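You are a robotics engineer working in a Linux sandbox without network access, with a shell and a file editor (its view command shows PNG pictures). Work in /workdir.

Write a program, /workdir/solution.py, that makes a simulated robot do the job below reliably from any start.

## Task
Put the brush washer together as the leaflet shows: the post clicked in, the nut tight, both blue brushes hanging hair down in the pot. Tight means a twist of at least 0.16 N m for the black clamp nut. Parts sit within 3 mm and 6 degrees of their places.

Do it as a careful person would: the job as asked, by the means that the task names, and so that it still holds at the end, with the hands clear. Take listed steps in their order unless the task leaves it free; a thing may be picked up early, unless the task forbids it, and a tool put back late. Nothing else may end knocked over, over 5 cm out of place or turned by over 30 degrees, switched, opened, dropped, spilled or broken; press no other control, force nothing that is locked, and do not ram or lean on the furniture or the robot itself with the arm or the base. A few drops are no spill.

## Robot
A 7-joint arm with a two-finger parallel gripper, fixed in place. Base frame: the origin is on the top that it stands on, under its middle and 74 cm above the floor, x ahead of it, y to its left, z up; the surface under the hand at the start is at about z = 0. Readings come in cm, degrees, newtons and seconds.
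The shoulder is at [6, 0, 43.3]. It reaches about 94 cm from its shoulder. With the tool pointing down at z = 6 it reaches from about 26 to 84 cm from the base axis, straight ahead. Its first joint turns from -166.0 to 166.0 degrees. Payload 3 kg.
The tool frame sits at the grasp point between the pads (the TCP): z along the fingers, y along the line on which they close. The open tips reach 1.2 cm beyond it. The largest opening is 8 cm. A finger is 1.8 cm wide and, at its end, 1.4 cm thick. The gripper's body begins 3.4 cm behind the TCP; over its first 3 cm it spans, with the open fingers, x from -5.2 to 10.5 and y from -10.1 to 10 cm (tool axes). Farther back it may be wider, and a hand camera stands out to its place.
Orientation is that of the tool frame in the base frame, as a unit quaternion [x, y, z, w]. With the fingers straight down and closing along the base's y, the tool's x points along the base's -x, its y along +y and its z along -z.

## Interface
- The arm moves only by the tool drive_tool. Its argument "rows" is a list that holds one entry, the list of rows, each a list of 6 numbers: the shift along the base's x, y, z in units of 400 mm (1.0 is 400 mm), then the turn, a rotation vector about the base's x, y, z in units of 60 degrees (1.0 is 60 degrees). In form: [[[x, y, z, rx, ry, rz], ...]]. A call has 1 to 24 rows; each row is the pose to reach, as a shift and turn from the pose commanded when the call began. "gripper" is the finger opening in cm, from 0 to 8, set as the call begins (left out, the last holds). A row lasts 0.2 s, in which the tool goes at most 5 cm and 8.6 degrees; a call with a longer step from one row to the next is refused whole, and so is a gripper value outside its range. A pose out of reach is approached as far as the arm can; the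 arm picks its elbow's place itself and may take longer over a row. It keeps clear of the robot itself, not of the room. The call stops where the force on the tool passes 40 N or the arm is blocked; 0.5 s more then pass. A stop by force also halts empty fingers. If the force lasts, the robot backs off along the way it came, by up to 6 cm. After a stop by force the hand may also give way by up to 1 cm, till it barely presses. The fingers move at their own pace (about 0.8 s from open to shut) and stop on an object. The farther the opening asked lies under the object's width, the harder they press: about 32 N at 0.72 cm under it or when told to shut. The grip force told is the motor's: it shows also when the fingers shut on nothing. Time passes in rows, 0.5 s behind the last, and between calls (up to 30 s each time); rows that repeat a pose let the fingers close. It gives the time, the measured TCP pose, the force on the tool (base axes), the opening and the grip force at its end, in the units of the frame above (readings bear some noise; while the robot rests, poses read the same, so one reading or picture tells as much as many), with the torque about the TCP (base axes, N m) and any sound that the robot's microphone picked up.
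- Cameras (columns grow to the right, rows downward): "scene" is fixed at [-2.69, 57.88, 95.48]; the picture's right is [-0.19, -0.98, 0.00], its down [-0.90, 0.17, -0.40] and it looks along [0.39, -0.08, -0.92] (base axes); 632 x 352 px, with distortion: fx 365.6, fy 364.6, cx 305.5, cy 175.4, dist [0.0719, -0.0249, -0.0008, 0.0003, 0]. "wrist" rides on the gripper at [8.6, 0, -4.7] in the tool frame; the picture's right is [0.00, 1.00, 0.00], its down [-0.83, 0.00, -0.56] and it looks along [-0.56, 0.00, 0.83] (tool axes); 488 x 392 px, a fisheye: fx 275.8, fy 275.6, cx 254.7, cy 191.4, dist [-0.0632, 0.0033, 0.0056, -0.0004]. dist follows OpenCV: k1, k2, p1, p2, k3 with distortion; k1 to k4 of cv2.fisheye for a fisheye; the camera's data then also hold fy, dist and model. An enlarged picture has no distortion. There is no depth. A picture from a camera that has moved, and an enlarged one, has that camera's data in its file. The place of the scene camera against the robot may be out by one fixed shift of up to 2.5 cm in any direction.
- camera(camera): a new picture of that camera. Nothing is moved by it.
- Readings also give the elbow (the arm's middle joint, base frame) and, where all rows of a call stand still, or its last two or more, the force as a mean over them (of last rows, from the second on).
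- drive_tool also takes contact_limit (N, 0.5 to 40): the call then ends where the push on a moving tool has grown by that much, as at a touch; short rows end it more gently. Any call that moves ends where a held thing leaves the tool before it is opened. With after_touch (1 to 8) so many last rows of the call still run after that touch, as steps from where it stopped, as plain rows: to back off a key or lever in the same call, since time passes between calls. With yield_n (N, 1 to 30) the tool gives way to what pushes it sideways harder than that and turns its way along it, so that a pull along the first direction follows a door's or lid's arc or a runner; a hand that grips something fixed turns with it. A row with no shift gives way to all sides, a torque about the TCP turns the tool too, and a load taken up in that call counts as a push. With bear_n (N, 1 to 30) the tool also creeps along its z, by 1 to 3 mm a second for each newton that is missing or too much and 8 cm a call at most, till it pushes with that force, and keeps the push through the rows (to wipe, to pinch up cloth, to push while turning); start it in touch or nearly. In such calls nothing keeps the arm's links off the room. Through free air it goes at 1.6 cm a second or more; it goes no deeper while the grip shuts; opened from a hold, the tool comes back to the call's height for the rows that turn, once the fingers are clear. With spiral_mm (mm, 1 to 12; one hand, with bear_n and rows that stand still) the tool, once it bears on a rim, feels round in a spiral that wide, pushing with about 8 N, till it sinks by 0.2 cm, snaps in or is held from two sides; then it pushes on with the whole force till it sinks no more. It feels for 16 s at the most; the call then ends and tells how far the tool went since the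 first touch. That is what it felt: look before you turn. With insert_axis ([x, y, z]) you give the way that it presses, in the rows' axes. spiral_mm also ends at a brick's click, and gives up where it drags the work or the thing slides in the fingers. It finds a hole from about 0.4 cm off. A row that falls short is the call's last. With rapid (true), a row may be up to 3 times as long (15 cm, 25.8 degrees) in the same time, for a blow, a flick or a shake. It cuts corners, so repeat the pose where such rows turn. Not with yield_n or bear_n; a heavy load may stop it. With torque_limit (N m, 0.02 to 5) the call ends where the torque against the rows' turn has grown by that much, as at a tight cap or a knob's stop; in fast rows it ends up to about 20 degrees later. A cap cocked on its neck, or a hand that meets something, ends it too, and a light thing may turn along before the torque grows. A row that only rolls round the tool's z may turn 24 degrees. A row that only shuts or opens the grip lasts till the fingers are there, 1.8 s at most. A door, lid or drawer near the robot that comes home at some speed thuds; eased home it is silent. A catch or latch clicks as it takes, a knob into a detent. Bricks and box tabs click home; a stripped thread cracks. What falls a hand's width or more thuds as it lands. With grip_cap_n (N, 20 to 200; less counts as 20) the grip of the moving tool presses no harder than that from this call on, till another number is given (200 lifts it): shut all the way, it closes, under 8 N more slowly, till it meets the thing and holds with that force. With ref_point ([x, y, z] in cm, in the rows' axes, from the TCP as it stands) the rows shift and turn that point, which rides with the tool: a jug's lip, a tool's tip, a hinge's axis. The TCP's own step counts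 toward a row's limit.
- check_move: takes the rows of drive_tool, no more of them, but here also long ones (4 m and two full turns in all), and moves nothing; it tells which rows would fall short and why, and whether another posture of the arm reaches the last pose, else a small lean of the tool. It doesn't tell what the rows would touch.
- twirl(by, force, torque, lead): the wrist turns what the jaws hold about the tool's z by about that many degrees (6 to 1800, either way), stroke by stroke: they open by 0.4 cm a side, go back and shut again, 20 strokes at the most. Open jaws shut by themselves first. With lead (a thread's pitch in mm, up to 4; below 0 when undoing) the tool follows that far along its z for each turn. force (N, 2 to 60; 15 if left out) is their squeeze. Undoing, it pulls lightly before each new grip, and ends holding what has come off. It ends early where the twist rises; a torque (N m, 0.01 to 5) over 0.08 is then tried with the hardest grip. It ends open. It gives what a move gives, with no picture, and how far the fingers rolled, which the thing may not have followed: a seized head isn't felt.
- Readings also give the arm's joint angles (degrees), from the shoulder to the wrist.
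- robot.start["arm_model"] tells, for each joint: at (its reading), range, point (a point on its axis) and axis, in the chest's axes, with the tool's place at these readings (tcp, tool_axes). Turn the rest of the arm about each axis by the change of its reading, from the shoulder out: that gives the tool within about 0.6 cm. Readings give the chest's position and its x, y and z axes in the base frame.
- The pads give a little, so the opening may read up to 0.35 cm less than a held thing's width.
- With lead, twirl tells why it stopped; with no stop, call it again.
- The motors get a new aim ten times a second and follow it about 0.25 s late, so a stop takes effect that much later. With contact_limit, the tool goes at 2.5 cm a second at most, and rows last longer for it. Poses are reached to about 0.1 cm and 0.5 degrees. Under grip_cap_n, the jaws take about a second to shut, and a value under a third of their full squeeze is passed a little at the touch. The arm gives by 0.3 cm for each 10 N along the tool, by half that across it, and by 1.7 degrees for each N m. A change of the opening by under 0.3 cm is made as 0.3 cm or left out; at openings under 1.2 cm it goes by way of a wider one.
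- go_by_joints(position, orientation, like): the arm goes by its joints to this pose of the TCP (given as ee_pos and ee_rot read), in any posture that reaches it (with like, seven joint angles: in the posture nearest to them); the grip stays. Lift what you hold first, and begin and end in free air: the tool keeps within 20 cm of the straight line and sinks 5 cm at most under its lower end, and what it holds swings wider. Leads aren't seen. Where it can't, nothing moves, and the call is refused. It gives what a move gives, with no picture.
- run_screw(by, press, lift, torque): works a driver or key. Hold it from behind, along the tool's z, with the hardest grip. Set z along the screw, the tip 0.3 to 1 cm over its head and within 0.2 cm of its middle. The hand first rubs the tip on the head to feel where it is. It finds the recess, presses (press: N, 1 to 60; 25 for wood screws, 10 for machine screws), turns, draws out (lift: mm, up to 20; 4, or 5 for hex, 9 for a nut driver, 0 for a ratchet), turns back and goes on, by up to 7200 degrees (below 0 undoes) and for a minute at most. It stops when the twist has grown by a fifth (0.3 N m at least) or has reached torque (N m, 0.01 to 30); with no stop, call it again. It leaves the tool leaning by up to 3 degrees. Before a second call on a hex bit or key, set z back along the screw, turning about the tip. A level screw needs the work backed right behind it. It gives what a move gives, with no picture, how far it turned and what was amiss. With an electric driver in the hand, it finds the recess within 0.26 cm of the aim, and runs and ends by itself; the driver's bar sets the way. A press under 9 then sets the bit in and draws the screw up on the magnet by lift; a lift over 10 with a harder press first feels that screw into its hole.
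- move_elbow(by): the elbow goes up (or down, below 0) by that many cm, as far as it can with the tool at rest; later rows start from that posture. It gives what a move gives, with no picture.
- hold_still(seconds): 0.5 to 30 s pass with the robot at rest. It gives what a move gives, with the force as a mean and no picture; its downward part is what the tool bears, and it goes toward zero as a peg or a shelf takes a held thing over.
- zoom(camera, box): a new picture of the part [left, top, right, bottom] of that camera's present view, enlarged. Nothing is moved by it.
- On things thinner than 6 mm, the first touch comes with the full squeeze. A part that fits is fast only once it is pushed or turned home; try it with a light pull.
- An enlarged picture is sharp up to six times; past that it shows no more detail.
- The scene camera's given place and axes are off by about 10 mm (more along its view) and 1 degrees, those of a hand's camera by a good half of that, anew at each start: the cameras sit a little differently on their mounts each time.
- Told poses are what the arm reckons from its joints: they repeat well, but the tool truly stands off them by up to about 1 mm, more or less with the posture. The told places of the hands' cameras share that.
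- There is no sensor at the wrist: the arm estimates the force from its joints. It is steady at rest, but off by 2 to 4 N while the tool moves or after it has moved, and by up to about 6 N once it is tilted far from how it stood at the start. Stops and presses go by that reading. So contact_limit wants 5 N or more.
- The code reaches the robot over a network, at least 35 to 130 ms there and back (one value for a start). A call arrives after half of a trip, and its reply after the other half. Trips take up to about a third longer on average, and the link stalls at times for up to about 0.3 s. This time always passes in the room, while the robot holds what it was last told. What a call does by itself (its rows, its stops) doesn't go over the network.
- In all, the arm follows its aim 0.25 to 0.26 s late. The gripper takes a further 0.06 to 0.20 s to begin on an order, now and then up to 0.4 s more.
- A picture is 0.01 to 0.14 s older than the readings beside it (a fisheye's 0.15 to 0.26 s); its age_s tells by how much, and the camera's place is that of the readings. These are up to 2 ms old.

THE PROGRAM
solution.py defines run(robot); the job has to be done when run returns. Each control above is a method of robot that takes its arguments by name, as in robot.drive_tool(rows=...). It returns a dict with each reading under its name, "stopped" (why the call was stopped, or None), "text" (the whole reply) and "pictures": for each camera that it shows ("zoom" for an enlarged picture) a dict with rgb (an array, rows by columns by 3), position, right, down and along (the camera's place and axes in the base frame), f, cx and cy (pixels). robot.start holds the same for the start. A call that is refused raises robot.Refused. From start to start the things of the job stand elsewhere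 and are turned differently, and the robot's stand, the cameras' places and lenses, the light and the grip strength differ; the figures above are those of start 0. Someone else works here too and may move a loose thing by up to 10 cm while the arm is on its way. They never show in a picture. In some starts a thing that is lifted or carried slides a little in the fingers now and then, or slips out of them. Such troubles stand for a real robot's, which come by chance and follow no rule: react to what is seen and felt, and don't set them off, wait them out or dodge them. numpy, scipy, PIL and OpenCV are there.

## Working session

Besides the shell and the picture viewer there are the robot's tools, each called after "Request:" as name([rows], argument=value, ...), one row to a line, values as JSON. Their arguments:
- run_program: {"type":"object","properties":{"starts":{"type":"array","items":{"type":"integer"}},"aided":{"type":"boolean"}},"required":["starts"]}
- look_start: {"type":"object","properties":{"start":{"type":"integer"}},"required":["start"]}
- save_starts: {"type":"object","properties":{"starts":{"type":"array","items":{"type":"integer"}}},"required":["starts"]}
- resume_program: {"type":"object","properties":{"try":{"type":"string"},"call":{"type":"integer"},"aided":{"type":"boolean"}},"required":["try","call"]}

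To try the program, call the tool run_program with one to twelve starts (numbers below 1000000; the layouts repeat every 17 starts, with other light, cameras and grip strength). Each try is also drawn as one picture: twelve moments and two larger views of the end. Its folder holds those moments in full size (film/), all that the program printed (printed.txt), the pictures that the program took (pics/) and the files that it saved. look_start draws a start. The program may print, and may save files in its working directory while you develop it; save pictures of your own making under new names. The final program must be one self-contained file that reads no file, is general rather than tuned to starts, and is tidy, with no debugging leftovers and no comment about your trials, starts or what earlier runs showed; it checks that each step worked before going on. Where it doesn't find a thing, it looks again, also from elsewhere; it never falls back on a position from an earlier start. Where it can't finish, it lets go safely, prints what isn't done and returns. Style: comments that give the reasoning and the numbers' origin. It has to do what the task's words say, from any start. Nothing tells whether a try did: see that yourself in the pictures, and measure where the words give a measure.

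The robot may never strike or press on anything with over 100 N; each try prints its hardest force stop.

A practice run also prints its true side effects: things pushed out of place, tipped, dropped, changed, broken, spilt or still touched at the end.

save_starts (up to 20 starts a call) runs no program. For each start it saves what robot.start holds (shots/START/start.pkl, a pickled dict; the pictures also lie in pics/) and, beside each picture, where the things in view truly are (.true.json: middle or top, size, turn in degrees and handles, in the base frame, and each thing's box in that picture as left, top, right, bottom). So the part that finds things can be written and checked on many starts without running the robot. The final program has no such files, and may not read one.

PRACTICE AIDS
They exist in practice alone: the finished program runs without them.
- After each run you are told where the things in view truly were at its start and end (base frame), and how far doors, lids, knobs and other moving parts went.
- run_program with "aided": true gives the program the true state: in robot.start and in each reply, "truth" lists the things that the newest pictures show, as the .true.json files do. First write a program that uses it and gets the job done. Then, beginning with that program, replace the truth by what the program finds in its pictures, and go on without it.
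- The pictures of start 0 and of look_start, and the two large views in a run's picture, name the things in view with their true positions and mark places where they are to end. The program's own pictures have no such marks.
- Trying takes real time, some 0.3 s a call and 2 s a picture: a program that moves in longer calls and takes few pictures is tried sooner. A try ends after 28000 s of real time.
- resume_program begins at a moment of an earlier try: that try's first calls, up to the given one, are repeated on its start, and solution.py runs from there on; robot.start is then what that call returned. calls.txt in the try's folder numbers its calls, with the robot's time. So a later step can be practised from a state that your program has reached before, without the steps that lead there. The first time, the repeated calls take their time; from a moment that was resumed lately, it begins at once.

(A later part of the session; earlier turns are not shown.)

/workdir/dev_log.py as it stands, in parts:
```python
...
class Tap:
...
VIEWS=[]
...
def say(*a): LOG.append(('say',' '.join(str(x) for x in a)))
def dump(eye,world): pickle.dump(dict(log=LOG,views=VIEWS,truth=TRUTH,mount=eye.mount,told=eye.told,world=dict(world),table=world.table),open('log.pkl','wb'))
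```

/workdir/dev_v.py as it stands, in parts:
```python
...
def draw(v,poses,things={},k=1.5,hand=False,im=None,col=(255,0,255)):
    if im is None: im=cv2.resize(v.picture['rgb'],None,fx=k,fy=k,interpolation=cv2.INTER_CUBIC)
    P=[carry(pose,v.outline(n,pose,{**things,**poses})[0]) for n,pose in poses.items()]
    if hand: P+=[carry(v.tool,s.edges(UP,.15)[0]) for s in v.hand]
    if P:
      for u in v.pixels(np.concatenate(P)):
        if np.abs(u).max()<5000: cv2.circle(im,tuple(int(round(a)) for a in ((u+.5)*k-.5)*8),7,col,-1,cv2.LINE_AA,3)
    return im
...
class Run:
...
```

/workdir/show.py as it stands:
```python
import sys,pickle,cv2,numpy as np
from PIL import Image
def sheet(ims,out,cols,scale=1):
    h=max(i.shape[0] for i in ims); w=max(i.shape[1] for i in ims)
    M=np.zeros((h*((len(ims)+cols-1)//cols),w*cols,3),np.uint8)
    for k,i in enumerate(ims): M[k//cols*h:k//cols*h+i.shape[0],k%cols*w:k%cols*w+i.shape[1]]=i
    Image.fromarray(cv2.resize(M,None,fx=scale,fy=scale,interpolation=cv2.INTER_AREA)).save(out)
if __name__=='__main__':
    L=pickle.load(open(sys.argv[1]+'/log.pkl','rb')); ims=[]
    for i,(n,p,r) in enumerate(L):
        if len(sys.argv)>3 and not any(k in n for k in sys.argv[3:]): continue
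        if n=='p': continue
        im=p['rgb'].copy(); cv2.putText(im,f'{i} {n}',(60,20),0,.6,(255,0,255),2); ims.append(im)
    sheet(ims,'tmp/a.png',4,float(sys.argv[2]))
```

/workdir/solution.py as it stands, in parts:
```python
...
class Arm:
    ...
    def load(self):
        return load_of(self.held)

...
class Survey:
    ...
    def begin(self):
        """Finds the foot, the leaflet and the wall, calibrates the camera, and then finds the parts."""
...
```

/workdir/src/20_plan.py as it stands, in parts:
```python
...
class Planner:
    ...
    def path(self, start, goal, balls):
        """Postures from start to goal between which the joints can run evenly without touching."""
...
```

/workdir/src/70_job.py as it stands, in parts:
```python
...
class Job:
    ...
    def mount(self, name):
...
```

```bash
cd /workdir; cat dev_log.py dev_run_survey.py dev_v.py tmp/t8.py mont.py; ls runs | tail -30
```

```text
# ---------------------------------------------------------------- development log
import pickle, time, traceback
LOG = []; TRUTH = []
def ps(P): return np.r_[P[:3,3],np.degrees(rotation_vectors(P[:3,:3]))].round(2).tolist()
class Tap:
    def __init__(s, r): s.r=r; s.start=r.start; s.Refused=r.Refused; s.n=0
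    def __getattr__(s, k):
        f=getattr(s.r,k)
        def g(**kw):
            o=f(**kw); s.n+=1
            if 'truth' in o: TRUTH.append((s.n,o['truth']))
            LOG.append(('call',s.n,k,{a:b for a,b in kw.items() if a!='rows'},{a:b for a,b in o.items() if a not in('pictures','truth')}))
            return o
        return g
VIEWS=[]
_vi=View.__init__
def _v(self,picture,tool,mount,width,held=None):
    _vi(self,picture,tool,mount,width,held); self.id=len(VIEWS); VIEWS.append((picture,tool,width,held)); LOG.append(('view',self.id))
View.__init__=_v
_me=measure
def measure(views,parts,pose,spread,things,frame=None,reach=0.3):
    o=_me(views,parts,pose,spread,things,frame,reach); LOG.append(('measure',[v.id for v in views],dict(parts),pose,np.array(spread),dict(things),frame,reach,o)); return o
_se=search
def search(parts,resting,views,world,screens,middle,reach,grain=0.5,spins=True):
    o=_se(parts,resting,views,world,screens,middle,reach,grain,spins); LOG.append(('search',[v.id for v in views],dict(parts),resting,dict(screens),middle,reach,grain,spins,o)); return o
def say(*a): LOG.append(('say',' '.join(str(x) for x in a)))
def dump(eye,world): pickle.dump(dict(log=LOG,views=VIEWS,truth=TRUTH,mount=eye.mount,told=eye.told,world=dict(world),table=world.table),open('log.pkl','wb'))
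def run(robot):
    robot=Tap(robot); world=World(); pl=Planner(robot.start,world); arm=Arm(robot,pl); eye=Eye(robot,arm); sv=Survey(arm,eye,world)
    try: sv.begin()
    except Exception: traceback.print_exc()
    dump(eye,world); print(sorted(world),len(VIEWS))
import pickle,glob,sys
for f in sorted(glob.glob('/workdir/src/*.py')): exec(compile(open(f).read(),f,'exec'))
from show import sheet
np.set_printoptions(precision=3,suppress=True,linewidth=200)
RM=Rotation.from_matrix(np.c_[[0,1,0],[-.8273,0,-.5617],[-.5617,0,.8273]]).as_matrix()
M0=shift(8.58,0,-4.75); M0[:3,:3]=RM
def views_of(L,mount):
    out=[]; last=None
    for n,p,r in L:
        if p['rgb'].shape[1]!=488: out.append(None); continue
        if 'dist' in p or last is None or np.abs(last[:3,3]-r['ee_pos']).max()>0.02:
            last=shift(*r['ee_pos']); last[:3,:3]=Rotation.from_matrix(np.c_[p['right'],p['down'],p['along']]).as_matrix()@RM.T
        out.append(View(p,last,mount,r['width']))
    return out
def draw(v,poses,things={},k=1.5,hand=False,im=None,col=(255,0,255)):
    if im is None: im=cv2.resize(v.picture['rgb'],None,fx=k,fy=k,interpolation=cv2.INTER_CUBIC)
    P=[carry(pose,v.outline(n,pose,{**things,**poses})[0]) for n,pose in poses.items()]
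    if hand: P+=[carry(v.tool,s.edges(UP,.15)[0]) for s in v.hand]
    if P:
      for u in v.pixels(np.concatenate(P)):
        if np.abs(u).max()<5000: cv2.circle(im,tuple(int(round(a)) for a in ((u+.5)*k-.5)*8),7,col,-1,cv2.LINE_AA,3)
    return im
def load(r): return pickle.load(open(glob.glob(f'/workdir/runs/{r}*')[0]+'/log.pkl','rb'))
def ps(P): return np.r_[P[:3,3],np.degrees(rotation_vectors(P[:3,:3]))].round(3)
class Run:
    def __init__(s,r):
        d=load(r); s.__dict__.update(d); s.V=[View(p,t,s.mount,w,h) for p,t,w,h in s.views]
        s.w=World(); s.w.update(s.world); s.w.table=s.table
import sys; sys.path.insert(0,'.')
from dev_v import *
import time
def say(*a): pass
class Rb:
    def __init__(s,k): s.start=pickle.load(open(f'shots/{k}/start.pkl','rb'))
def world_of(k):
    if glob.glob(f'runs/008_start{k}') and k!=13: R=Run(f'008_start{k}'); return R.world,R.table
    log,T,W=load(f'007_start{k}'); mount=M0.copy(); V=views_of(log,mount); j=Job(Rb(k)); mount[:],F,_=calibrate(V,W['foot'],j.world)
    j.world.table=F[2,3]; j.survey.set_foot(F); j.survey.find_leaflet(V); j.survey.find_parts(V); return dict(j.world),F[2,3]
try: WS=pickle.load(open('tmp/worlds.pkl','rb'))
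except: WS={k:world_of(k) for k in (0,1,2,3,4,5,6,7,8,9,10,11,29,14,15,16)}; pickle.dump(WS,open('tmp/worlds.pkl','wb'))
for k in (list(map(int,sys.argv[1:])) or WS):
    j=Job(Rb(k)); j.world.update(WS[k][0]); j.world.table=WS[k][1]; o=[k]; t=time.time()
    for n in ('pot','sieve','post','hanger','nut','brush 1','brush 2'):
        seats=j.seats(n); places=[j.world['foot']@s for s in seats]; p=j.plan(n,places)
        if p is None: o.append(n+' NONE'); j.mounted[n]=seats[0]
        else:
            hold=inverse(p[0])@j.world.pop(n); c,q=j.planner.rate(j.ways_in(n,hold,places),p[1],HANDLING[kind(n)].opening,ASSEMBLY,load_of({n:hold})); i=c.argmin()
            c0=j.planner.rate([[backed(p[0],9),p[0],raised(p[0],3)]],p[1],3,(n,'block','rest'))[0][0]
            g=places[i]@inverse(hold); o.append('%s l%d/%d c%.1f/%.1f'%(n[:3],180-tilt(p[0]),np.sign(g[2,0])*(180-tilt(g)),c0,c[i])); j.mounted[n]=seats[i]
        j.survey.set_foot(j.world['foot'])
    print(*o,round(time.time()-t),sep=' | ')
import sys
from PIL import Image
def mont(fs,out,cols=2,scale=1.0):
    ims=[Image.open(f).convert('RGB') for f in fs]
    ims=[i.resize((int(i.width*scale),int(i.height*scale)),Image.LANCZOS) for i in ims]
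    w=max(i.width for i in ims);h=max(i.height for i in ims)
    rows=(len(ims)+cols-1)//cols
    M=Image.new('RGB',(w*cols,h*rows))
    for k,i in enumerate(ims): M.paste(i,((k%cols)*w,(k//cols)*h))
    M.save(out)
if __name__=='__main__':
    mont(sys.argv[4:],sys.argv[1],int(sys.argv[2]),float(sys.argv[3]))
001_start0
003_start0
004_start0
006_start0
007_start0
007_start1
007_start2
007_start3
007_start4
007_start5
007_start6
007_start7
007_start8
008_start10
008_start11
008_start13
008_start14
008_start15
008_start16
008_start29
008_start9
```

View /workdir/start0/pics/000_scene.png

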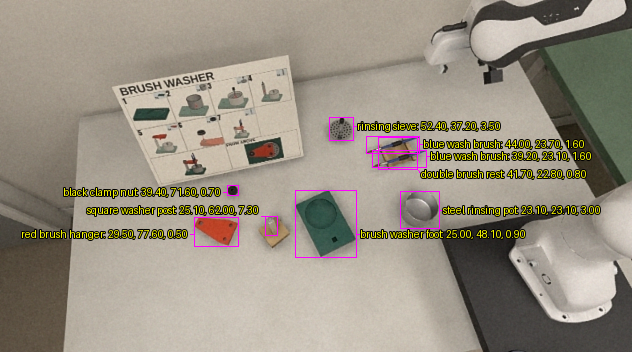

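```bash
cd /workdir; cat show.py; cat shots/0/pics/*scene*.true.json | head -c 3000
```

```text
import sys,pickle,cv2,numpy as np
from PIL import Image
def sheet(ims,out,cols,scale=1):
    h=max(i.shape[0] for i in ims); w=max(i.shape[1] for i in ims)
    M=np.zeros((h*((len(ims)+cols-1)//cols),w*cols,3),np.uint8)
    for k,i in enumerate(ims): M[k//cols*h:k//cols*h+i.shape[0],k%cols*w:k%cols*w+i.shape[1]]=i
    Image.fromarray(cv2.resize(M,None,fx=scale,fy=scale,interpolation=cv2.INTER_AREA)).save(out)
if __name__=='__main__':
    L=pickle.load(open(sys.argv[1]+'/log.pkl','rb')); ims=[]
    for i,(n,p,r) in enumerate(L):
        if len(sys.argv)>3 and not any(k in n for k in sys.argv[3:]): continue
        if n=='p': continue
        im=p['rgb'].copy(); cv2.putText(im,f'{i} {n}',(60,20),0,.6,(255,0,255),2); ims.append(im)
    sheet(ims,'tmp/a.png',4,float(sys.argv[2]))
{"time_s": 0.0, "things": [{"name": "brush washer foot", "centre": [25.0, 48.1, 0.9], "size": [15.6, 10.4, 1.8], "yaw": 15.0, "tilt": 0, "foot_top_z": [0.0, 1.8], "box": [295, 190, 356, 257]}, {"name": "steel rinsing pot", "centre": [23.1, 23.1, 3.0], "size": [8.4, 8.4, 6.0], "yaw": -81.0, "tilt": 0, "foot_top_z": [0.0, 6.0], "box": [400, 191, 439, 228]}, {"name": "rinsing sieve", "centre": [52.4, 37.2, 3.5], "size": [7.2, 7.2, 7.0], "yaw": -28.0, "tilt": 0, "foot_top_z": [0.0, 7.0], "box": [329, 117, 353, 140]}, {"name": "red brush hanger", "centre": [29.5, 77.6, 0.5], "size": [10.7, 6.4, 1.0], "yaw": -120.0, "tilt": 0, "foot_top_z": [0.0, 1.0], "box": [194, 217, 238, 246]}, {"name": "blue wash brush", "centre": [39.2, 23.1, 1.6], "size": [1.4, 1.4, 16.8], "yaw": 7.0, "tilt": 90, "foot_top_z": [0.9, 2.3], "box": [372, 150, 426, 167]}, {"name": "blue wash brush", "centre": [44.0, 23.7, 1.6], "size": [1.4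, 1.4, 16.8], "yaw": 7.0, "tilt": 90, "foot_top_z": [0.9, 2.3], "box": [366, 136, 419, 153]}, {"name": "square washer post", "centre": [25.1, 62.0, 7.3], "size": [1.6, 1.6, 13.4], "yaw": -62.0, "tilt": 0, "foot_top_z": [0.6, 14.0], "box": [265, 216, 277, 235]}, {"name": "black clamp nut", "centre": [39.4, 71.6, 0.7], "size": [2.8, 2.8, 1.3], "yaw": -122.0, "tilt": 0, "foot_top_z": [0.0, 1.3], "box": [227, 185, 238, 195]}, {"name": "double brush rest", "centre": [41.7, 22.8, 0.8], "size": [8.6, 7.8, 1.6], "yaw": -83.0, "tilt": 0, "foot_top_z": [0.0, 1.6], "box": [378, 137, 417, 169]}]}
```

```bash
cd /workdir; cat > dev_run_job.py <<'E'
def run(robot):
    robot=Tap(robot); job=Job(robot)
    try:
        job.survey.begin()
        for n in ('pot','sieve','post','hanger','nut','brush 1','brush 2'):
            say('==',n,robot.n); job.mount(n)
    except Exception as e: say(traceback.format_exc()); print(repr(e))
    dump(job.eye,job.world); print(sorted(job.mounted),len(VIEWS))
E
cat > mk.sh <<'E'
cd /workdir; cat src/*.py dev_log.py ${1:-dev_run_job.py} > solution.py; python -m pyflakes solution.py 2>/dev/null | head; python -c "import ast;ast.parse(open('/workdir/solution.py').read())"
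E
cat > says.py <<'E'
import sys,pickle,glob
for r in sys.argv[1].split(','):
  for d in sorted(glob.glob(f'/workdir/runs/{r}')):
    try: L=pickle.load(open(d+'/log.pkl','rb'))['log']
    except Exception as e: print(d,'no log'); continue
    print('#',d.split('/')[-1]); v=-1
    for e in L:
        if e[0]=='view': v=e[1]
        if e[0]=='say' and (len(sys.argv)<3 or any(e[1].startswith(k) for k in sys.argv[2:])): print(f'v{v}',e[1][:900])
E
sh mk.sh
```

```text
(no output)
```

Request:
run_program(starts=[1], aided=true)

```text
start 1: the program ran to its end; ended at 376 s after 314 calls; force stops 0; side effects: none; picture: runs/009_start1/film.png
truly, at the start (base frame, cm): brush washer foot middle [19.9, 51.2, 0.9], turned -47.0 degrees; steel rinsing pot middle [21.5, 33.5, 3.0], turned -10.0 degrees; rinsing sieve middle [26.9, 22.1, 3.5], turned -123.0 degrees; red brush hanger middle [14.8, 79.9, 0.5], turned -98.0 degrees; blue wash brush middle [36.8, 27.8, 1.6], turned 0.0 degrees; blue wash brush middle [41.6, 27.8, 1.6], turned 0.0 degrees; square washer post middle [23.2, 68.0, 7.3], turned -117.0 degrees; black clamp nut middle [31.9, 69.6, 0.7], turned 61.0 degrees; double brush rest middle [39.2, 27.2, 0.8], turned -90.0 degrees
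truly, at the end (base frame, cm): brush washer foot middle [19.9, 51.2, 0.9], turned -47.0 degrees; steel rinsing pot middle [21.5, 49.4, 4.0], turned 4.0 degrees; rinsing sieve middle [21.5, 49.4, 4.9], turned -112.0 degrees; red brush hanger middle [18.8, 52.2, 11.8], turned -50.0 degrees; blue wash brush middle [22.8, 50.7, 10.9], turned 18.0 degrees; blue wash brush middle [20.3, 44.8, 7.5], turned -33.0 degrees; square washer post middle [16.1, 55.2, 7.1], turned -137.0 degrees; black clamp nut middle [5.4, 45.6, 0.7], turned -172.0 degrees; small peg block middle [23.2, 68.0, 1.0], turned -117.0 degrees; leaflet middle [54.6, 66.7, 13.3], turned -88.0 degrees
['brush 1', 'brush 2', 'foot', 'hanger', 'nut', 'post', 'pot', 'sieve'] 125
```

```bash
cd /workdir; python says.py 009_start1
```

```text
# 009_start1
v7 == pot 31
v9 sight pot 0.42 0.64 [0.0, 0.16, 0.11, 0.32, -0.56, -0.21]
v11 near pot 0.61 0.56 [-0.03, 0.01, 0.04, -0.04, -0.02, 0.04]
v11 width pot 0.46 [-1.35  1.79  3.05]
v13 hold pot 0.48 0.46 [0.02, 0.05, -0.02, -0.36, 0.46, 0.01]
v15 hold pot 0.39 0.46 [-0.0, 0.02, -0.04, -0.46, 0.12, 0.0]
v17 hold pot 0.44 0.46 [-0.02, 0.02, -0.01, -0.05, 0.2, -0.0]
v18 foot 0.79 [-0.06, 0.07, 0.05, 0.03, 0.05, -0.16]
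v20 hold pot 0.55 0.46 [-0.17, 0.01, 0.07, 0.24, -0.26, -0.05]
v21 foot 0.79 [0.0, 0.04, 0.04, -0.0, 0.03, 0.24]
v21 lower True [-0.05, 0.07, 0.01, 0.1, 0.14, -0.02] [-1.9 -0.4  3. ]
v23 foot 0.84 [-0.01, -0.05, -0.05, -0.03, -0.05, 0.04]
v24 confirm pot 0.63 [0.05, 0.04, -0.08, 0.33, -0.5, 0.04]
v24 == sieve 69
v26 sight sieve 0.44 0.68 [-0.14, 0.28, -0.06, 0.18, 0.14, 1.48]
v28 near sieve 0.77 0.76 [0.01, -0.06, 0.12, -0.15, -0.19, -0.02]
v28 width sieve 1.29 [0.13 0.97 1.63]
v30 hold sieve 0.76 1.29 [0.15, 0.1, -0.13, 0.35, -1.07, 0.09]
v32 hold sieve 0.77 1.29 [-0.01, 0.04, 0.01, 0.38, -0.05, 0.12]
v34 hold sieve 0.78 1.29 [0.02, -0.01, -0.02, -0.11, 0.18, -0.03]
v35 foot 0.88 [-0.04, -0.03, -0.04, 0.05, 0.0, -0.01]
v37 hold sieve 0.78 1.29 [0.01, -0.01, -0.0, -0.05, -0.04, -0.02]
v38 foot 0.79 [-0.01, -0.0, 0.01, 0.08, 0.01, -0.02]
v38 lower True [0.12, -0.01, -0.38, -0.18, -0.01, -0.11] [-0.5  2.4  2.5]
v40 foot 0.88 [0.01, -0.02, 0.01, -0.03, -0.01, -0.01]
v41 confirm sieve 0.85 [0.06, 0.01, 0.33, 0.11, -0.34, -0.05]
v41 == post 108
v43 sight post 0.39 0.9 [0.05, 0.01, 0.06, 0.13, 0.26, -0.31]
v45 near post 0.84 0.91 [0.01, -0.0, 0.01, 0.07, 0.01, -0.05]
v45 width post 1.6 [0.06 0.21 2.29]
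v47 hold post 0.79 1.6 [-0.08, 0.1, -0.02, -0.02, 0.32, 0.12]
v49 hold post 0.89 1.6 [-0.01, 0.01, -0.03, 0.09, -0.07, 0.04]
v51 hold post 0.89 1.6 [0.04, -0.0, -0.02, -0.16, -0.14, -0.08]
v52 foot 0.86 [0.07, 0.03, 0.09, 0.0, -0.02, 0.11]
v54 hold post 0.9 1.6 [0.01, 0.0, -0.0, 0.03, -0.06, 0.05]
v55 foot 0.87 [-0.0, 0.04, 0.01, -0.04, -0.01, -0.3]
v55 lower True [-0.04, 0.05, -0.19, 0.08, -0.16, 0.04] [-2.   0.3  2.8]
v55 press   [-2.03 -0.51 13.57] [-0.07, 0.07, -0.17, -0.15, 0.12, 0.04]
v55 press    [-1.53 -2.36 20.27] [-0.09, 0.09, -0.16, -0.05, 0.16, 0.04]
v55 press    snap [-4.15 -3.83 25.54] [-0.05, 0.1, -0.05, -0.11, 0.01, 0.04]
v57 foot 0.91 [0.03, -0.04, -0.04, 0.01, 0.0, 0.16]
v58 confirm post 0.93 [0.03, -0.07, -0.06, 0.17, 0.37, -0.92]
v58 == hanger 150
v60 sight hanger 0.65 0.99 [0.06, -0.03, 0.04, 0.14, -0.02, -0.28]
v62 near hanger 0.8 0.86 [0.04, -0.04, 0.05, -0.57, -0.09, 0.18]
v62 width hanger 6.35 [-1.03  0.73  2.08]
v64 hold hanger 0.83 6.35 [-0.21, 0.12, 0.06, 0.22, -0.16, 0.39]
v66 hold hanger 0.94 6.35 [0.0, 0.02, -0.01, 0.26, 0.1, -0.0]
v68 hold hanger 0.96 6.35 [0.04, 0.02, -0.03, 0.06, 0.06, 0.01]
v69 foot 0.84 [-0.03, -0.06, -0.05, 0.0, 0.02, -0.18]
v71 hold hanger 0.98 6.35 [0.01, 0.01, -0.01, 0.08, 0.01, 0.03]
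v72 foot 0.89 [-0.01, -0.03, 0.02, -0.01, -0.02, 0.05]
v72 lower False [-0.06, 0.02, 0.11, 0.14, -0.65, -0.14] [-2.2 -2.1  5.2]
v74 foot 0.82 [-0.01, 0.08, 0.01, 0.0, 0.02, -0.08]
v75 confirm hanger 0.55 [-0.59, -0.03, -0.19, 0.36, 2.53, -0.12]
v75 == nut 190
v77 sight nut 0.42 0.7 [-0.18, -0.05, 0.03, -0.0, -0.01, 0.01]
v79 near nut 0.7 0.66 [0.02, -0.08, 0.1, -0.23, 0.01, -0.03]
v79 width nut 2.7 [-0.75  0.3   2.98]
v81 hold nut 0.69 2.7 [0.05, 0.07, -0.07, -0.03, 2.13, 0.0]
v83 hold nut 0.76 2.7 [0.16, 0.03, -0.09, 0.01, 0.64, 0.0]
v85 hold nut 0.75 2.7 [0.03, 0.0, -0.02, 0.15, 0.13, -0.01]
v86 foot 0.85 [0.03, -0.06, -0.03, 0.01, 0.0, -0.26]
v88 hold nut 0.77 2.7 [0.01, -0.0, -0.0, 0.09, 0.04, -0.01]
v89 foot 0.9 [0.01, -0.04, 0.05, 0.01, 0.0, 0.03]
v89 lower True [-0.07, -0.08, -0.63, 0.17, 0.1, -0.22] [-1.9  1.5  2.7]
v89 twirl clock: 276.4
ee_pos: [15.79, 55.48, 15.17]
ee_rot: [0.914, -0.404, -0.025, 0.008]
wrist_force: [-1.7, -0.5, 2.2]
mean force: [-1.7, -0.48, 2.22]
moment: [0.07, -0.24, 0.04]
width: 0.0
gripper_force: 30.6
joint angles: [70.6, 30.5, 8.5, 123.1, -2.9, 27.1, -51.7]
elbow: [12.51, 22.22, 66.39]
chest position: [-0.02, 0.01, 43.27]
chest axes: [[1.0, 0.0, 0.0], [0.0, 1.0, 0.0], [0.0, 0.0, 1.0]]
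heard: thud
fingers rolled: 210.0
strokes: 2
stopped: the grip shut on nothing [-0.19, -0.06, -1.0, -0.57, 0.1, 30.35]
v89 twirl clock: 278.5
ee_pos: [15.79, 55.48, 15.17]
ee_rot: [0.914, -0.404, -0.025, 0.008]
wrist_force: [-1.7, -0.4, 2.2]
mean force: [-1.7, -0.47, 2.21]
moment: [0.05, -0.24, 0.05]
width: 0.0
gripper_force: 30.2
joint angles: [70.6, 30.5, 8.5, 123.1, -2.9, 27.1, -51.7]
elbow: [12.51, 22.22, 66.39]
chest position: [-0.02, 0.01, 43.27]
chest axes: [[1.0, 0.0, 0.0], [0.0, 1.0, 0.0], [0.0, 0.0, 1.0]]
fingers rolled: 0.0
strokes: 0
stopped: the jaws are shut, and hold nothing [-0.19, -0.06, -1.0, -0.57, 0.1, 30.35]
v89 twirl clock: 280.6
ee_pos: [15.79, 55.48, 15.18]
ee_rot: [0.914, -0.404, -0.025, 0.008]
wrist_force: [-1.7, -0.4, 2.3]
mean force: [-1.69, -0.43, 2.21]
moment: [0.06, -0.24, 0.05]
width: 0.0
gripper_force: 30.7
joint angles: [70.6, 30.5, 8.5, 123.1, -2.9, 27.1, -51.7]
elbow: [12.51, 22.22, 66.39]
chest position: [-0.02, 0.01, 43.27]
chest axes: [[1.0, 0.0, 0.0], [0.0, 1.0, 0.0], [0.0, 0.0, 1.0]]
fingers rolled: 0.0
strokes: 0
stopped: the jaws are shut, and hold nothing [-0.19, -0.06, -1.01, -0.57, 0.1, 30.35]
v89 twirl clock: 282.7
ee_pos: [15.79, 55.48, 15.17]
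ee_rot: [0.914, -0.404, -0.025, 0.008]
wrist_force: [-1.7, -0.4, 2.3]
mean force: [-1.7, -0.45, 2.24]
moment: [0.06, -0.24, 0.04]
width: 0.0
gripper_force: 30.2
joint angles: [70.6, 30.5, 8.5, 123.1, -2.9, 27.1, -51.7]
elbow: [12.51, 22.22, 66.39]
chest position: [-0.02, 0.01, 43.27]
chest axes: [[1.0, 0.0, 0.0], [0.0, 1.0, 0.0], [0.0, 0.0, 1.0]]
fingers rolled: 0.0
strokes: 0
stopped: the jaws are shut, and hold nothing [-0.19, -0.06, -1.0, -0.57, 0.1, 30.35]
v91 foot 1.0 [0.04, 0.06, -0.04, 0.0, 0.02, 0.31]
v92 confirm nut 0.2 [0.05, 0.07, -0.04, 0.16, -2.58, -0.11]
v92 == brush 1 233
v94 sight brush 1 0.48 0.88 [-0.14, -0.02, -0.39, 0.05, -0.3, 0.0]
v96 near brush 1 0.72 0.83 [-0.03, -0.01, -0.04, 0.44, 0.0, 0.0]
v96 width brush 1 1.25 [-0.78  1.59  3.24]
v98 hold brush 1 0.61 1.25 [-0.0, 0.08, -0.05, -0.03, 0.27, -0.23]
v100 hold brush 1 0.86 1.25 [-0.12, 0.06, 0.04, -0.0, -0.01, 0.45]
v102 hold brush 1 0.88 1.25 [0.09, 0.01, -0.05, -0.01, 0.23, -0.09]
v102 foot 1.0 [0.1, 0.12, 0.0, 0.01, 0.0, -0.48]
v104 hold brush 1 0.86 1.25 [0.0, -0.0, 0.0, 0.0, -0.07, 0.0]
v104 foot 0.0 [0.0, 0.0, 0.0, -0.0, -0.0, 0.0]
v104 lower False [-0.19, 0.04, 0.1, 0.16, 0.16, 0.25] [-3.1  2.6  4.4]
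v106 foot 0.53 [0.03, -0.02, -0.04, 0.04, -0.0, 0.97]
v107 confirm brush 1 0.28 [-0.04, 0.02, 0.02, 0.55, -0.12, 0.0]
v107 == brush 2 272
v109 sight brush 2 0.45 0.85 [-0.24, -0.02, -0.38, 0.05, -0.11, 0.0]
v111 near brush 2 0.76 0.87 [-0.03, 0.08, 0.02, 0.18, -0.05, 0.0]
v111 width brush 2 1.25 [-0.81  1.24  1.99]
v113 hold brush 2 0.91 1.25 [0.1, 0.1, -0.08, -0.04, 0.83, -0.15]
v115 hold brush 2 0.87 1.25 [-0.31, 0.0, 0.18, 0.0, -0.75, 0.03]
v117 hold brush 2 0.84 1.25 [0.06, -0.01, -0.02, 0.0, -0.16, 0.15]
v118 foot 0.94 [0.1, 0.13, 0.03, -0.06, 0.04, 0.48]
v120 hold brush 2 0.91 1.25 [0.01, 0.0, -0.01, 0.0, 0.12, 0.01]
v121 foot 1.0 [0.31, -0.03, -0.02, 0.05, 0.0, -0.46]
v121 lower True [5.38, 0.17, 0.04, -0.29, -0.21, -0.4] [-2.7  2.1  6.3]
v123 foot 0.61 [0.07, -0.06, 0.03, 0.04, 0.0, -0.26]
v124 confirm brush 2 0.28 [0.03, -0.02, 0.1, 1.03, 0.06, 0.02]
```

View /workdir/runs/009_start1/film.png

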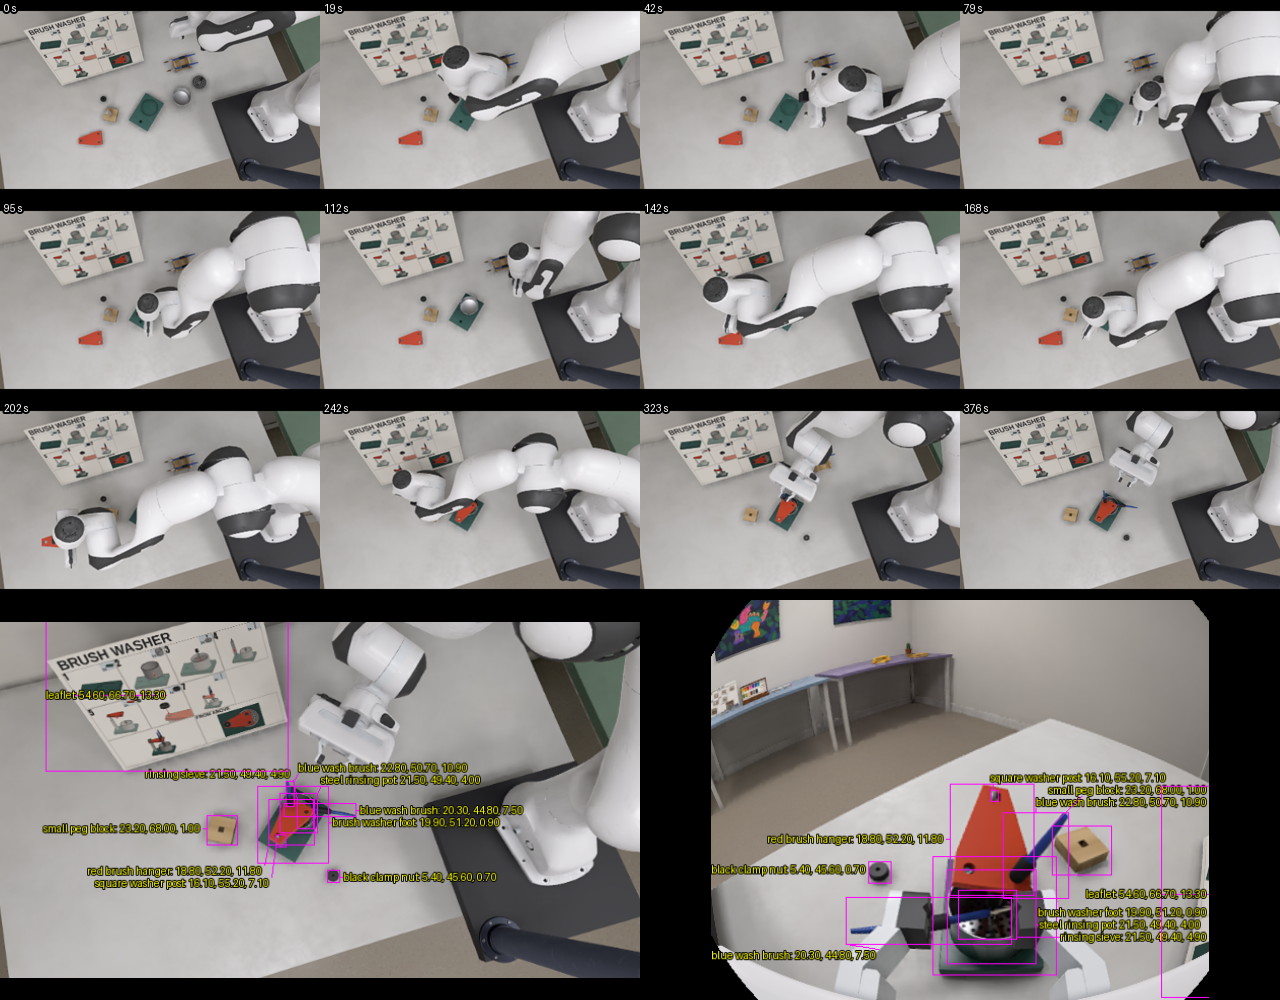

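```bash
cd /workdir; cat > vv.py <<'E'
# vv.py RUN view-ids... : draws the last measured outlines on those views
import sys; sys.path.insert(0,'.')
from dev_v import *
R=Run(sys.argv[1]); ims=[]; k=float(sys.argv[2]); cols=int(sys.argv[3])
for a in sys.argv[4:]:
    i=int(a.rstrip('r')); v=R.V[i]; im=cv2.resize(v.picture['rgb'],None,fx=k*488/v.size[0],fy=k*488/v.size[0],interpolation=cv2.INTER_CUBIC)
    if not a.endswith('r'):
      for e in R.log:
        if e[0]=='measure' and i in e[1]:
            im=draw(v,{n:e[8][0]@at for n,at in e[2].items()},e[5],k*488/v.size[0],im=im,col=(255,0,255) if 'foot' not in e[2] else (255,255,0))
    cv2.putText(im,str(i),(5,20),0,.6,(255,0,255),2); ims.append(im[:int(k*488)])
sheet(ims,'tmp/a.png',cols)
E
python vv.py 009_start1 0.9 3 71 73 75 87 88 90r 92r 101 103
```

```text
(no output)
```

View /workdir/tmp/a.png

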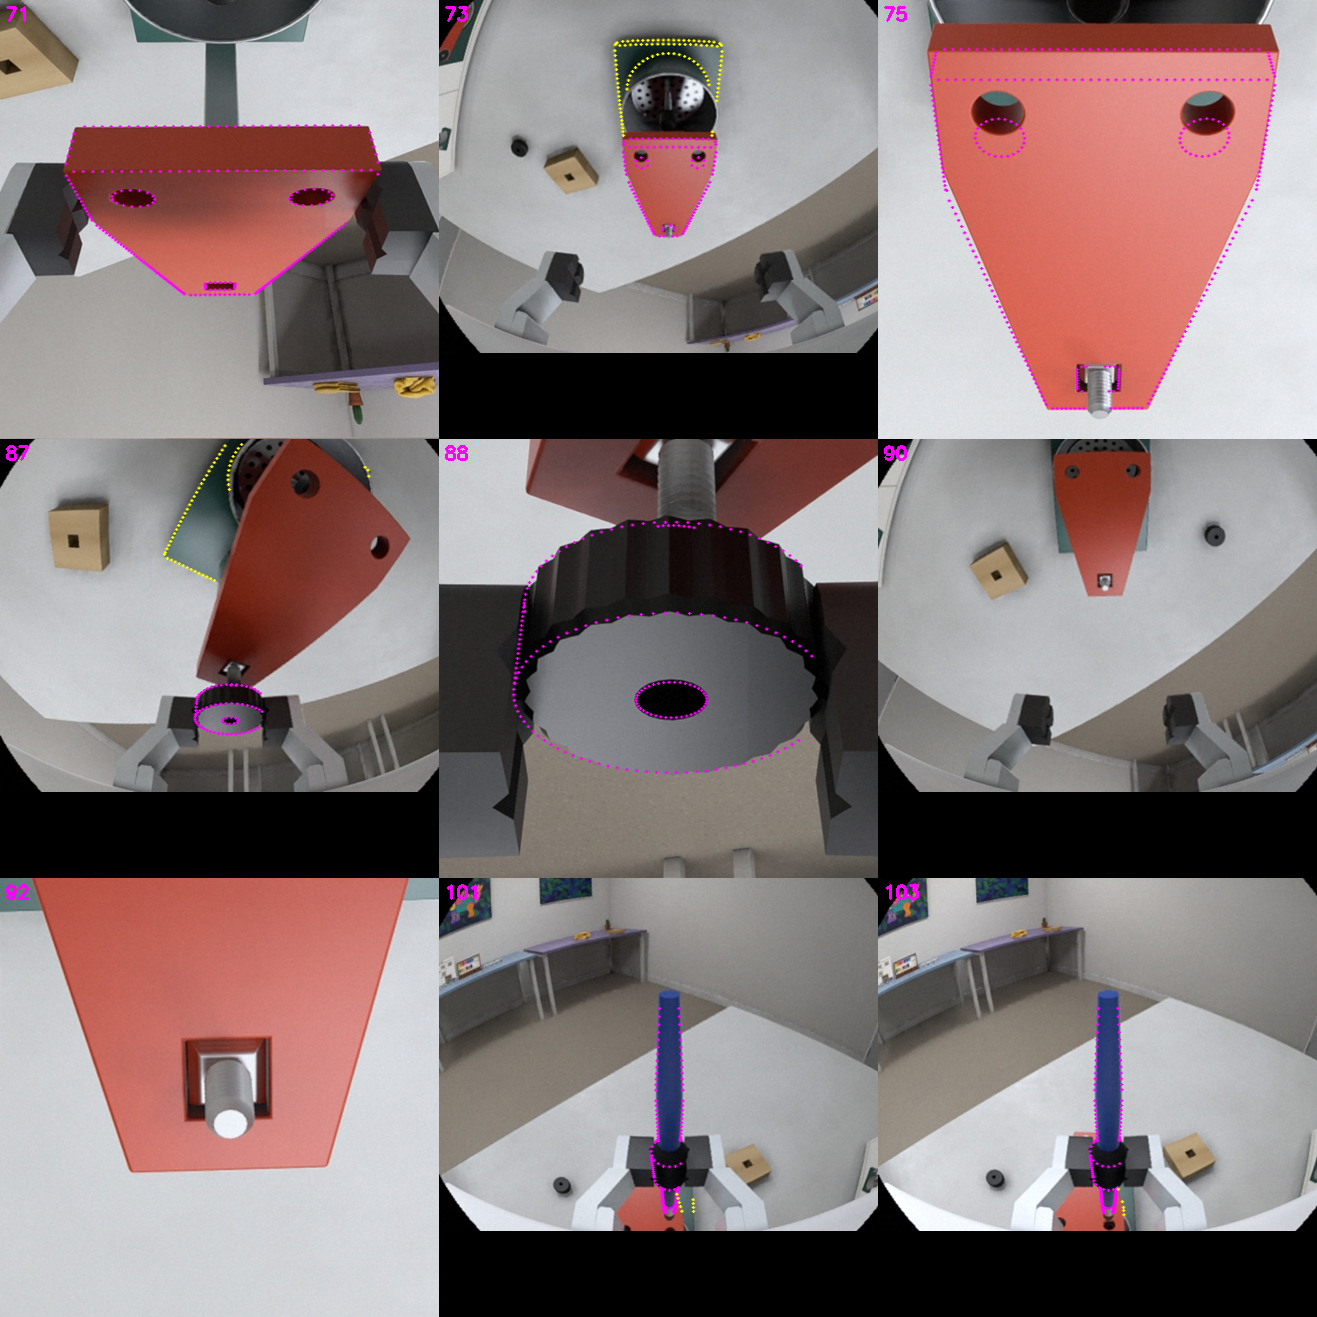

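```bash
cd /workdir; cat > calls.py <<'E'
import sys,pickle,glob
d=glob.glob(f'/workdir/runs/{sys.argv[1]}*')[0]; L=pickle.load(open(d+'/log.pkl','rb'))['log']; a,b=int(sys.argv[2]),int(sys.argv[3]); on=False
for e in L:
    if e[0]=='call':
        on=a<=e[1]<=b
        if on and e[2] not in('camera','zoom'):
            o=e[4]; kw={k:v for k,v in e[3].items() if k not in('position','orientation','like')}
            print(e[1],e[2][:6],kw,o.get('clock'),o.get('ee_pos'),'F',o.get('mean force',o.get('wrist_force')),'M',o.get('moment'),'w',o.get('width'),o.get('gripper_force'),o.get('heard',''),o.get('stopped') or '',{k:v for k,v in o.items() if k not in('clock','ee_pos','ee_rot','wrist_force','mean force','moment','width','gripper_force','heard','stopped','text','joint angles','elbow','chest position','chest axes')} or '')
    elif e[0]=='say' and on: print('   >',e[1][:200].replace('\n',' '))
E
python calls.py 009_start1 208 226; python calls.py 009_start1 176 187; python - <<'E'
import pickle
d=pickle.load(open('/workdir/runs/009_start1/log.pkl','rb'))
for n,t in d['truth']:
    if 185<n<232:
        print(n,[(x['name'][:9],x['centre'],x['tilt']) for x in (t['things'] if isinstance(t,dict) else t) if 'nut' in x['name'] or 'hanger' in x['name']])
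E
```

```text
208 hold_s {'seconds': 0.5} 242.8 [31.88, 69.54, 4.6] F [-0.91, 2.07, 1.7] M [-0.26, -0.16, 0.01] w 2.7 39.4   
   > hold nut 0.76 2.7 [0.16, 0.03, -0.09, 0.01, 0.64, 0.0]
211 go_by_ {} 244.7 [27.82, 71.43, 14.01] F [-0.9, 1.2, 2.5] M [-0.27, -0.23, -0.09] w 2.7 39.1   
212 go_by_ {} 246.6 [15.93, 55.46, 18.2] F [-1.2, -0.2, 1.3] M [0.04, 0.05, -0.11] w 2.7 39.0   
213 hold_s {'seconds': 0.5} 247.8 [15.94, 55.49, 18.2] F [-1.1, -0.33, 1.35] M [0.07, 0.05, -0.11] w 2.7 39.2   
   > hold nut 0.75 2.7 [0.03, 0.0, -0.02, 0.15, 0.13, -0.01]
   > foot 0.85 [0.03, -0.06, -0.03, 0.01, 0.0, -0.26]
217 drive_ {} 249.4 [15.89, 55.46, 15.63] F [-1.4, 1.0, 1.8] M [-0.16, -0.28, 0.24] w 2.7 38.8   {"joints allow a turn about the tool's z of": [230.0, -160.0]}
218 hold_s {'seconds': 0.5} 250.5 [15.89, 55.46, 15.64] F [-1.43, 0.98, 1.67] M [-0.16, -0.28, 0.24] w 2.7 39.2   
   > hold nut 0.77 2.7 [0.01, -0.0, -0.0, 0.09, 0.04, -0.01]
   > foot 0.9 [0.01, -0.04, 0.05, 0.01, 0.0, 0.03]
222 drive_ {} 251.9 [15.89, 55.45, 15.64] F [-1.4, 1.0, 1.7] M [-0.17, -0.28, 0.24] w 2.7 39.5   {"joints allow a turn about the tool's z of": [230.0, -160.0]}
223 drive_ {'contact_limit': 7.0} 253.8 [15.9, 55.47, 15.49] F [-1.9, 1.5, 2.7] M [-0.2, -0.2, 0.19] w 2.7 38.9  stopped in row 6: the force on the tool changed by as much as was asked; the commanded pose now lies on the row's line, as far along as the tool got {"joints allow a turn about the tool's z of": [230.0, -160.0], 'stopped in row 6': "the force on the tool changed by as much as was asked; the commanded pose now lies on the row's line, as far along as the tool got"}
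   > lower True [-0.07, -0.08, -0.63, 0.17, 0.1, -0.22] [-1.9  1.5  2.7]
224 twirl {'by': 1800, 'force': 15, 'torque': 0.25, 'lead': 1.0} 276.4 [15.79, 55.48, 15.17] F [-1.7, -0.48, 2.22] M [0.07, -0.24, 0.04] w 0.0 30.6 thud the grip shut on nothing {'fingers rolled': 210.0, 'strokes': 2}
   > twirl clock: 276.4 ee_pos: [15.79, 55.48, 15.17] ee_rot: [0.914, -0.404, -0.025, 0.008] wrist_force: [-1.7, -0.5, 2.2] mean force: [-1.7, -0.48, 2.22] moment: [0.07, -0.24, 0.04] width: 0.0 gripper_fo
225 twirl {'by': 1800, 'force': 15, 'torque': 0.25, 'lead': 1.0} 278.5 [15.79, 55.48, 15.17] F [-1.7, -0.47, 2.21] M [0.05, -0.24, 0.05] w 0.0 30.2  the jaws are shut, and hold nothing {'fingers rolled': 0.0, 'strokes': 0}
   > twirl clock: 278.5 ee_pos: [15.79, 55.48, 15.17] ee_rot: [0.914, -0.404, -0.025, 0.008] wrist_force: [-1.7, -0.4, 2.2] mean force: [-1.7, -0.47, 2.21] moment: [0.05, -0.24, 0.05] width: 0.0 gripper_fo
226 twirl {'by': 1800, 'force': 15, 'torque': 0.25, 'lead': 1.0} 280.6 [15.79, 55.48, 15.18] F [-1.69, -0.43, 2.21] M [0.06, -0.24, 0.05] w 0.0 30.7  the jaws are shut, and hold nothing {'fingers rolled': 0.0, 'strokes': 0}
   > twirl clock: 280.6 ee_pos: [15.79, 55.48, 15.18] ee_rot: [0.914, -0.404, -0.025, 0.008] wrist_force: [-1.7, -0.4, 2.3] mean force: [-1.69, -0.43, 2.21] moment: [0.06, -0.24, 0.05] width: 0.0 gripper_f
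   > foot 0.84 [-0.03, -0.06, -0.05, 0.0, 0.02, -0.18]
177 drive_ {} 209.0 [21.74, 49.35, 15.74] F [-1.5, 1.6, 1.3] M [-0.22, -0.27, 0.06] w 6.35 38.7   {"joints allow a turn about the tool's z of": [230.0, -190.0]}
178 hold_s {'seconds': 0.5} 210.1 [21.73, 49.35, 15.75] F [-1.55, 1.67, 1.32] M [-0.22, -0.27, 0.06] w 6.35 38.6   
   > hold hanger 0.98 6.35 [0.01, 0.01, -0.01, 0.08, 0.01, 0.03]
   > foot 0.89 [-0.01, -0.03, 0.02, -0.01, -0.02, 0.05]
182 drive_ {} 211.6 [21.73, 49.34, 15.75] F [-1.5, 1.7, 1.3] M [-0.22, -0.27, 0.05] w 6.35 38.6   {"joints allow a turn about the tool's z of": [230.0, -190.0]}
183 drive_ {'contact_limit': 7.0} 217.0 [21.67, 49.34, 13.35] F [-2.5, -0.1, 2.7] M [-0.22, -0.16, 0.27] w 6.35 38.4   {"joints allow a turn about the tool's z of": [230.0, -190.0]}
184 drive_ {'contact_limit': 7.0} 218.4 [21.65, 49.39, 13.16] F [-2.2, -2.1, 5.2] M [0.0, -0.03, 0.22] w 6.35 38.9   {"joints allow a turn about the tool's z of": [230.0, -190.0]}
   > lower False [-0.06, 0.02, 0.11, 0.14, -0.65, -0.14] [-2.2 -2.1  5.2]
185 drive_ {'gripper': 8.0} 219.4 [21.66, 49.4, 13.08] F [-2.01, -0.39, 3.45] M [-0.18, -0.15, 0.07] w 7.94 0.0   {"joints allow a turn about the tool's z of": [230.0, -190.0]}
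186 drive_ {} 221.2 [22.89, 48.31, 21.94] F [0.6, 0.7, 1.9] M [-0.19, -0.04, -0.05] w 7.94 0.1   {"joints allow a turn about the tool's z of": [210.0, -180.0]}
187 hold_s {'seconds': 0.5} 222.3 [22.88, 48.33, 21.91] F [0.58, 0.69, 1.95] M [-0.2, -0.04, -0.06] w 7.94 0.0   
186 [('red brush', [18.9, 52.3, 12.0], 5), ('black cla', [31.9, 69.6, 0.7], 0)]
187 [('red brush', [18.9, 52.3, 12.0], 5), ('black cla', [31.9, 69.6, 0.7], 0)]
188 [('red brush', [18.9, 52.3, 12.0], 5), ('black cla', [31.9, 69.6, 0.7], 0)]
189 [('red brush', [18.9, 52.3, 12.0], 5), ('black cla', [31.9, 69.6, 0.7], 0)]
190 [('red brush', [18.9, 52.3, 12.0], 5), ('black cla', [31.9, 69.6, 0.7], 0)]
191 [('red brush', [18.9, 52.3, 12.0], 5), ('black cla', [31.9, 69.6, 0.7], 0)]
192 [('red brush', [18.9, 52.3, 12.0], 5), ('black cla', [31.9, 69.6, 0.7], 0)]
193 [('red brush', [18.9, 52.3, 12.0], 5), ('black cla', [31.9, 69.6, 0.7], 0)]
194 [('red brush', [18.9, 52.3, 12.0], 5), ('black cla', [31.9, 69.6, 0.7], 0)]
195 [('red brush', [18.9, 52.3, 12.0], 5), ('black cla', [31.9, 69.6, 0.7], 0)]
196 [('red brush', [18.9, 52.3, 12.0], 5), ('black cla', [31.9, 69.6, 0.7], 0)]
197 [('red brush', [18.9, 52.3, 12.0], 5), ('black cla', [31.9, 69.6, 0.7], 0)]
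198 [('red brush', [18.9, 52.3, 12.0], 5), ('black cla', [31.9, 69.6, 0.7], 0)]
199 [('red brush', [18.9, 52.3, 12.0], 5), ('black cla', [31.9, 69.6, 0.7], 0)]
200 [('red brush', [18.9, 52.3, 12.0], 5), ('black cla', [31.9, 69.6, 0.7], 0)]
201 [('red brush', [18.9, 52.3, 12.0], 5), ('black cla', [31.9, 69.6, 0.7], 0)]
202 [('red brush', [18.9, 52.3, 12.0], 5), ('black cla', [31.9, 69.6, 0.7], 0)]
203 [('red brush', [18.9, 52.3, 12.0], 5), ('black cla', [31.9, 69.6, 0.7], 0)]
204 [('red brush', [18.9, 52.3, 12.0], 5), ('black cla', [31.9, 69.6, 0.7], 0)]
205 [('red brush', [18.9, 52.3, 12.0], 5), ('black cla', [31.9, 69.6, 0.7], 0)]
206 [('red brush', [18.9, 52.3, 12.0], 5), ('black cla', [31.9, 69.6, 0.7], 0)]
207 [('red brush', [18.9, 52.3, 12.0], 5), ('black cla', [31.9, 69.6, 3.7], 0)]
208 [('red brush', [18.9, 52.3, 12.0], 5), ('black cla', [31.9, 69.6, 3.7], 0)]
209 [('red brush', [18.9, 52.3, 12.0], 5), ('black cla', [31.9, 69.6, 3.7], 0)]
210 [('red brush', [18.9, 52.3, 12.0], 5), ('black cla', [31.9, 69.6, 3.7], 0)]
211 [('red brush', [18.9, 52.3, 12.0], 5), ('black cla', [27.7, 71.7, 13.1], 13)]
212 [('red brush', [18.9, 52.3, 12.0], 5), ('black cla', [15.8, 55.5, 17.2], 3)]
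213 [('red brush', [18.9, 52.3, 12.0], 5), ('black cla', [15.8, 55.5, 17.2], 3)]
214 [('red brush', [18.9, 52.3, 12.0], 5), ('black cla', [15.8, 55.5, 17.2], 3)]
215 [('red brush', [18.9, 52.3, 12.0], 5), ('black cla', [15.8, 55.5, 17.2], 3)]
216 [('red brush', [18.9, 52.3, 12.0], 5), ('black cla', [15.8, 55.5, 17.2], 3)]
217 [('red brush', [18.9, 52.3, 12.0], 5), ('black cla', [15.8, 55.5, 14.7], 3)]
218 [('red brush', [18.9, 52.3, 12.0], 5), ('black cla', [15.8, 55.5, 14.7], 3)]
219 [('red brush', [18.9, 52.3, 12.0], 5), ('black cla', [15.8, 55.5, 14.7], 3)]
220 [('red brush', [18.9, 52.3, 12.0], 5), ('black cla', [15.8, 55.5, 14.7], 3)]
221 [('red brush', [18.9, 52.3, 12.0], 5), ('black cla', [15.8, 55.5, 14.7], 3)]
222 [('red brush', [18.9, 52.3, 12.0], 5), ('black cla', [15.8, 55.5, 14.7], 3)]
223 [('red brush', [18.9, 52.3, 12.0], 5), ('black cla', [15.8, 55.5, 14.5], 3)]
224 [('red brush', [18.9, 52.3, 11.9], 6), ('black cla', [5.4, 45.6, 0.7], 0)]
225 [('red brush', [18.9, 52.3, 11.9], 6), ('black cla', [5.4, 45.6, 0.7], 0)]
226 [('red brush', [18.9, 52.3, 11.9], 6), ('black cla', [5.4, 45.6, 0.7], 0)]
227 [('red brush', [18.9, 52.3, 11.9], 6), ('black cla', [5.4, 45.6, 0.7], 0)]
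228 [('red brush', [18.9, 52.3, 11.9], 6), ('black cla', [5.4, 45.6, 0.7], 0)]
229 [('red brush', [18.9, 52.3, 11.9], 6), ('black cla', [5.4, 45.6, 0.7], 0)]
230 [('red brush', [18.9, 52.3, 11.9], 6), ('black cla', [5.4, 45.6, 0.7], 0)]
231 [('red brush', [18.9, 52.3, 11.9], 6), ('black cla', [5.4, 45.6, 0.7], 0)]
```

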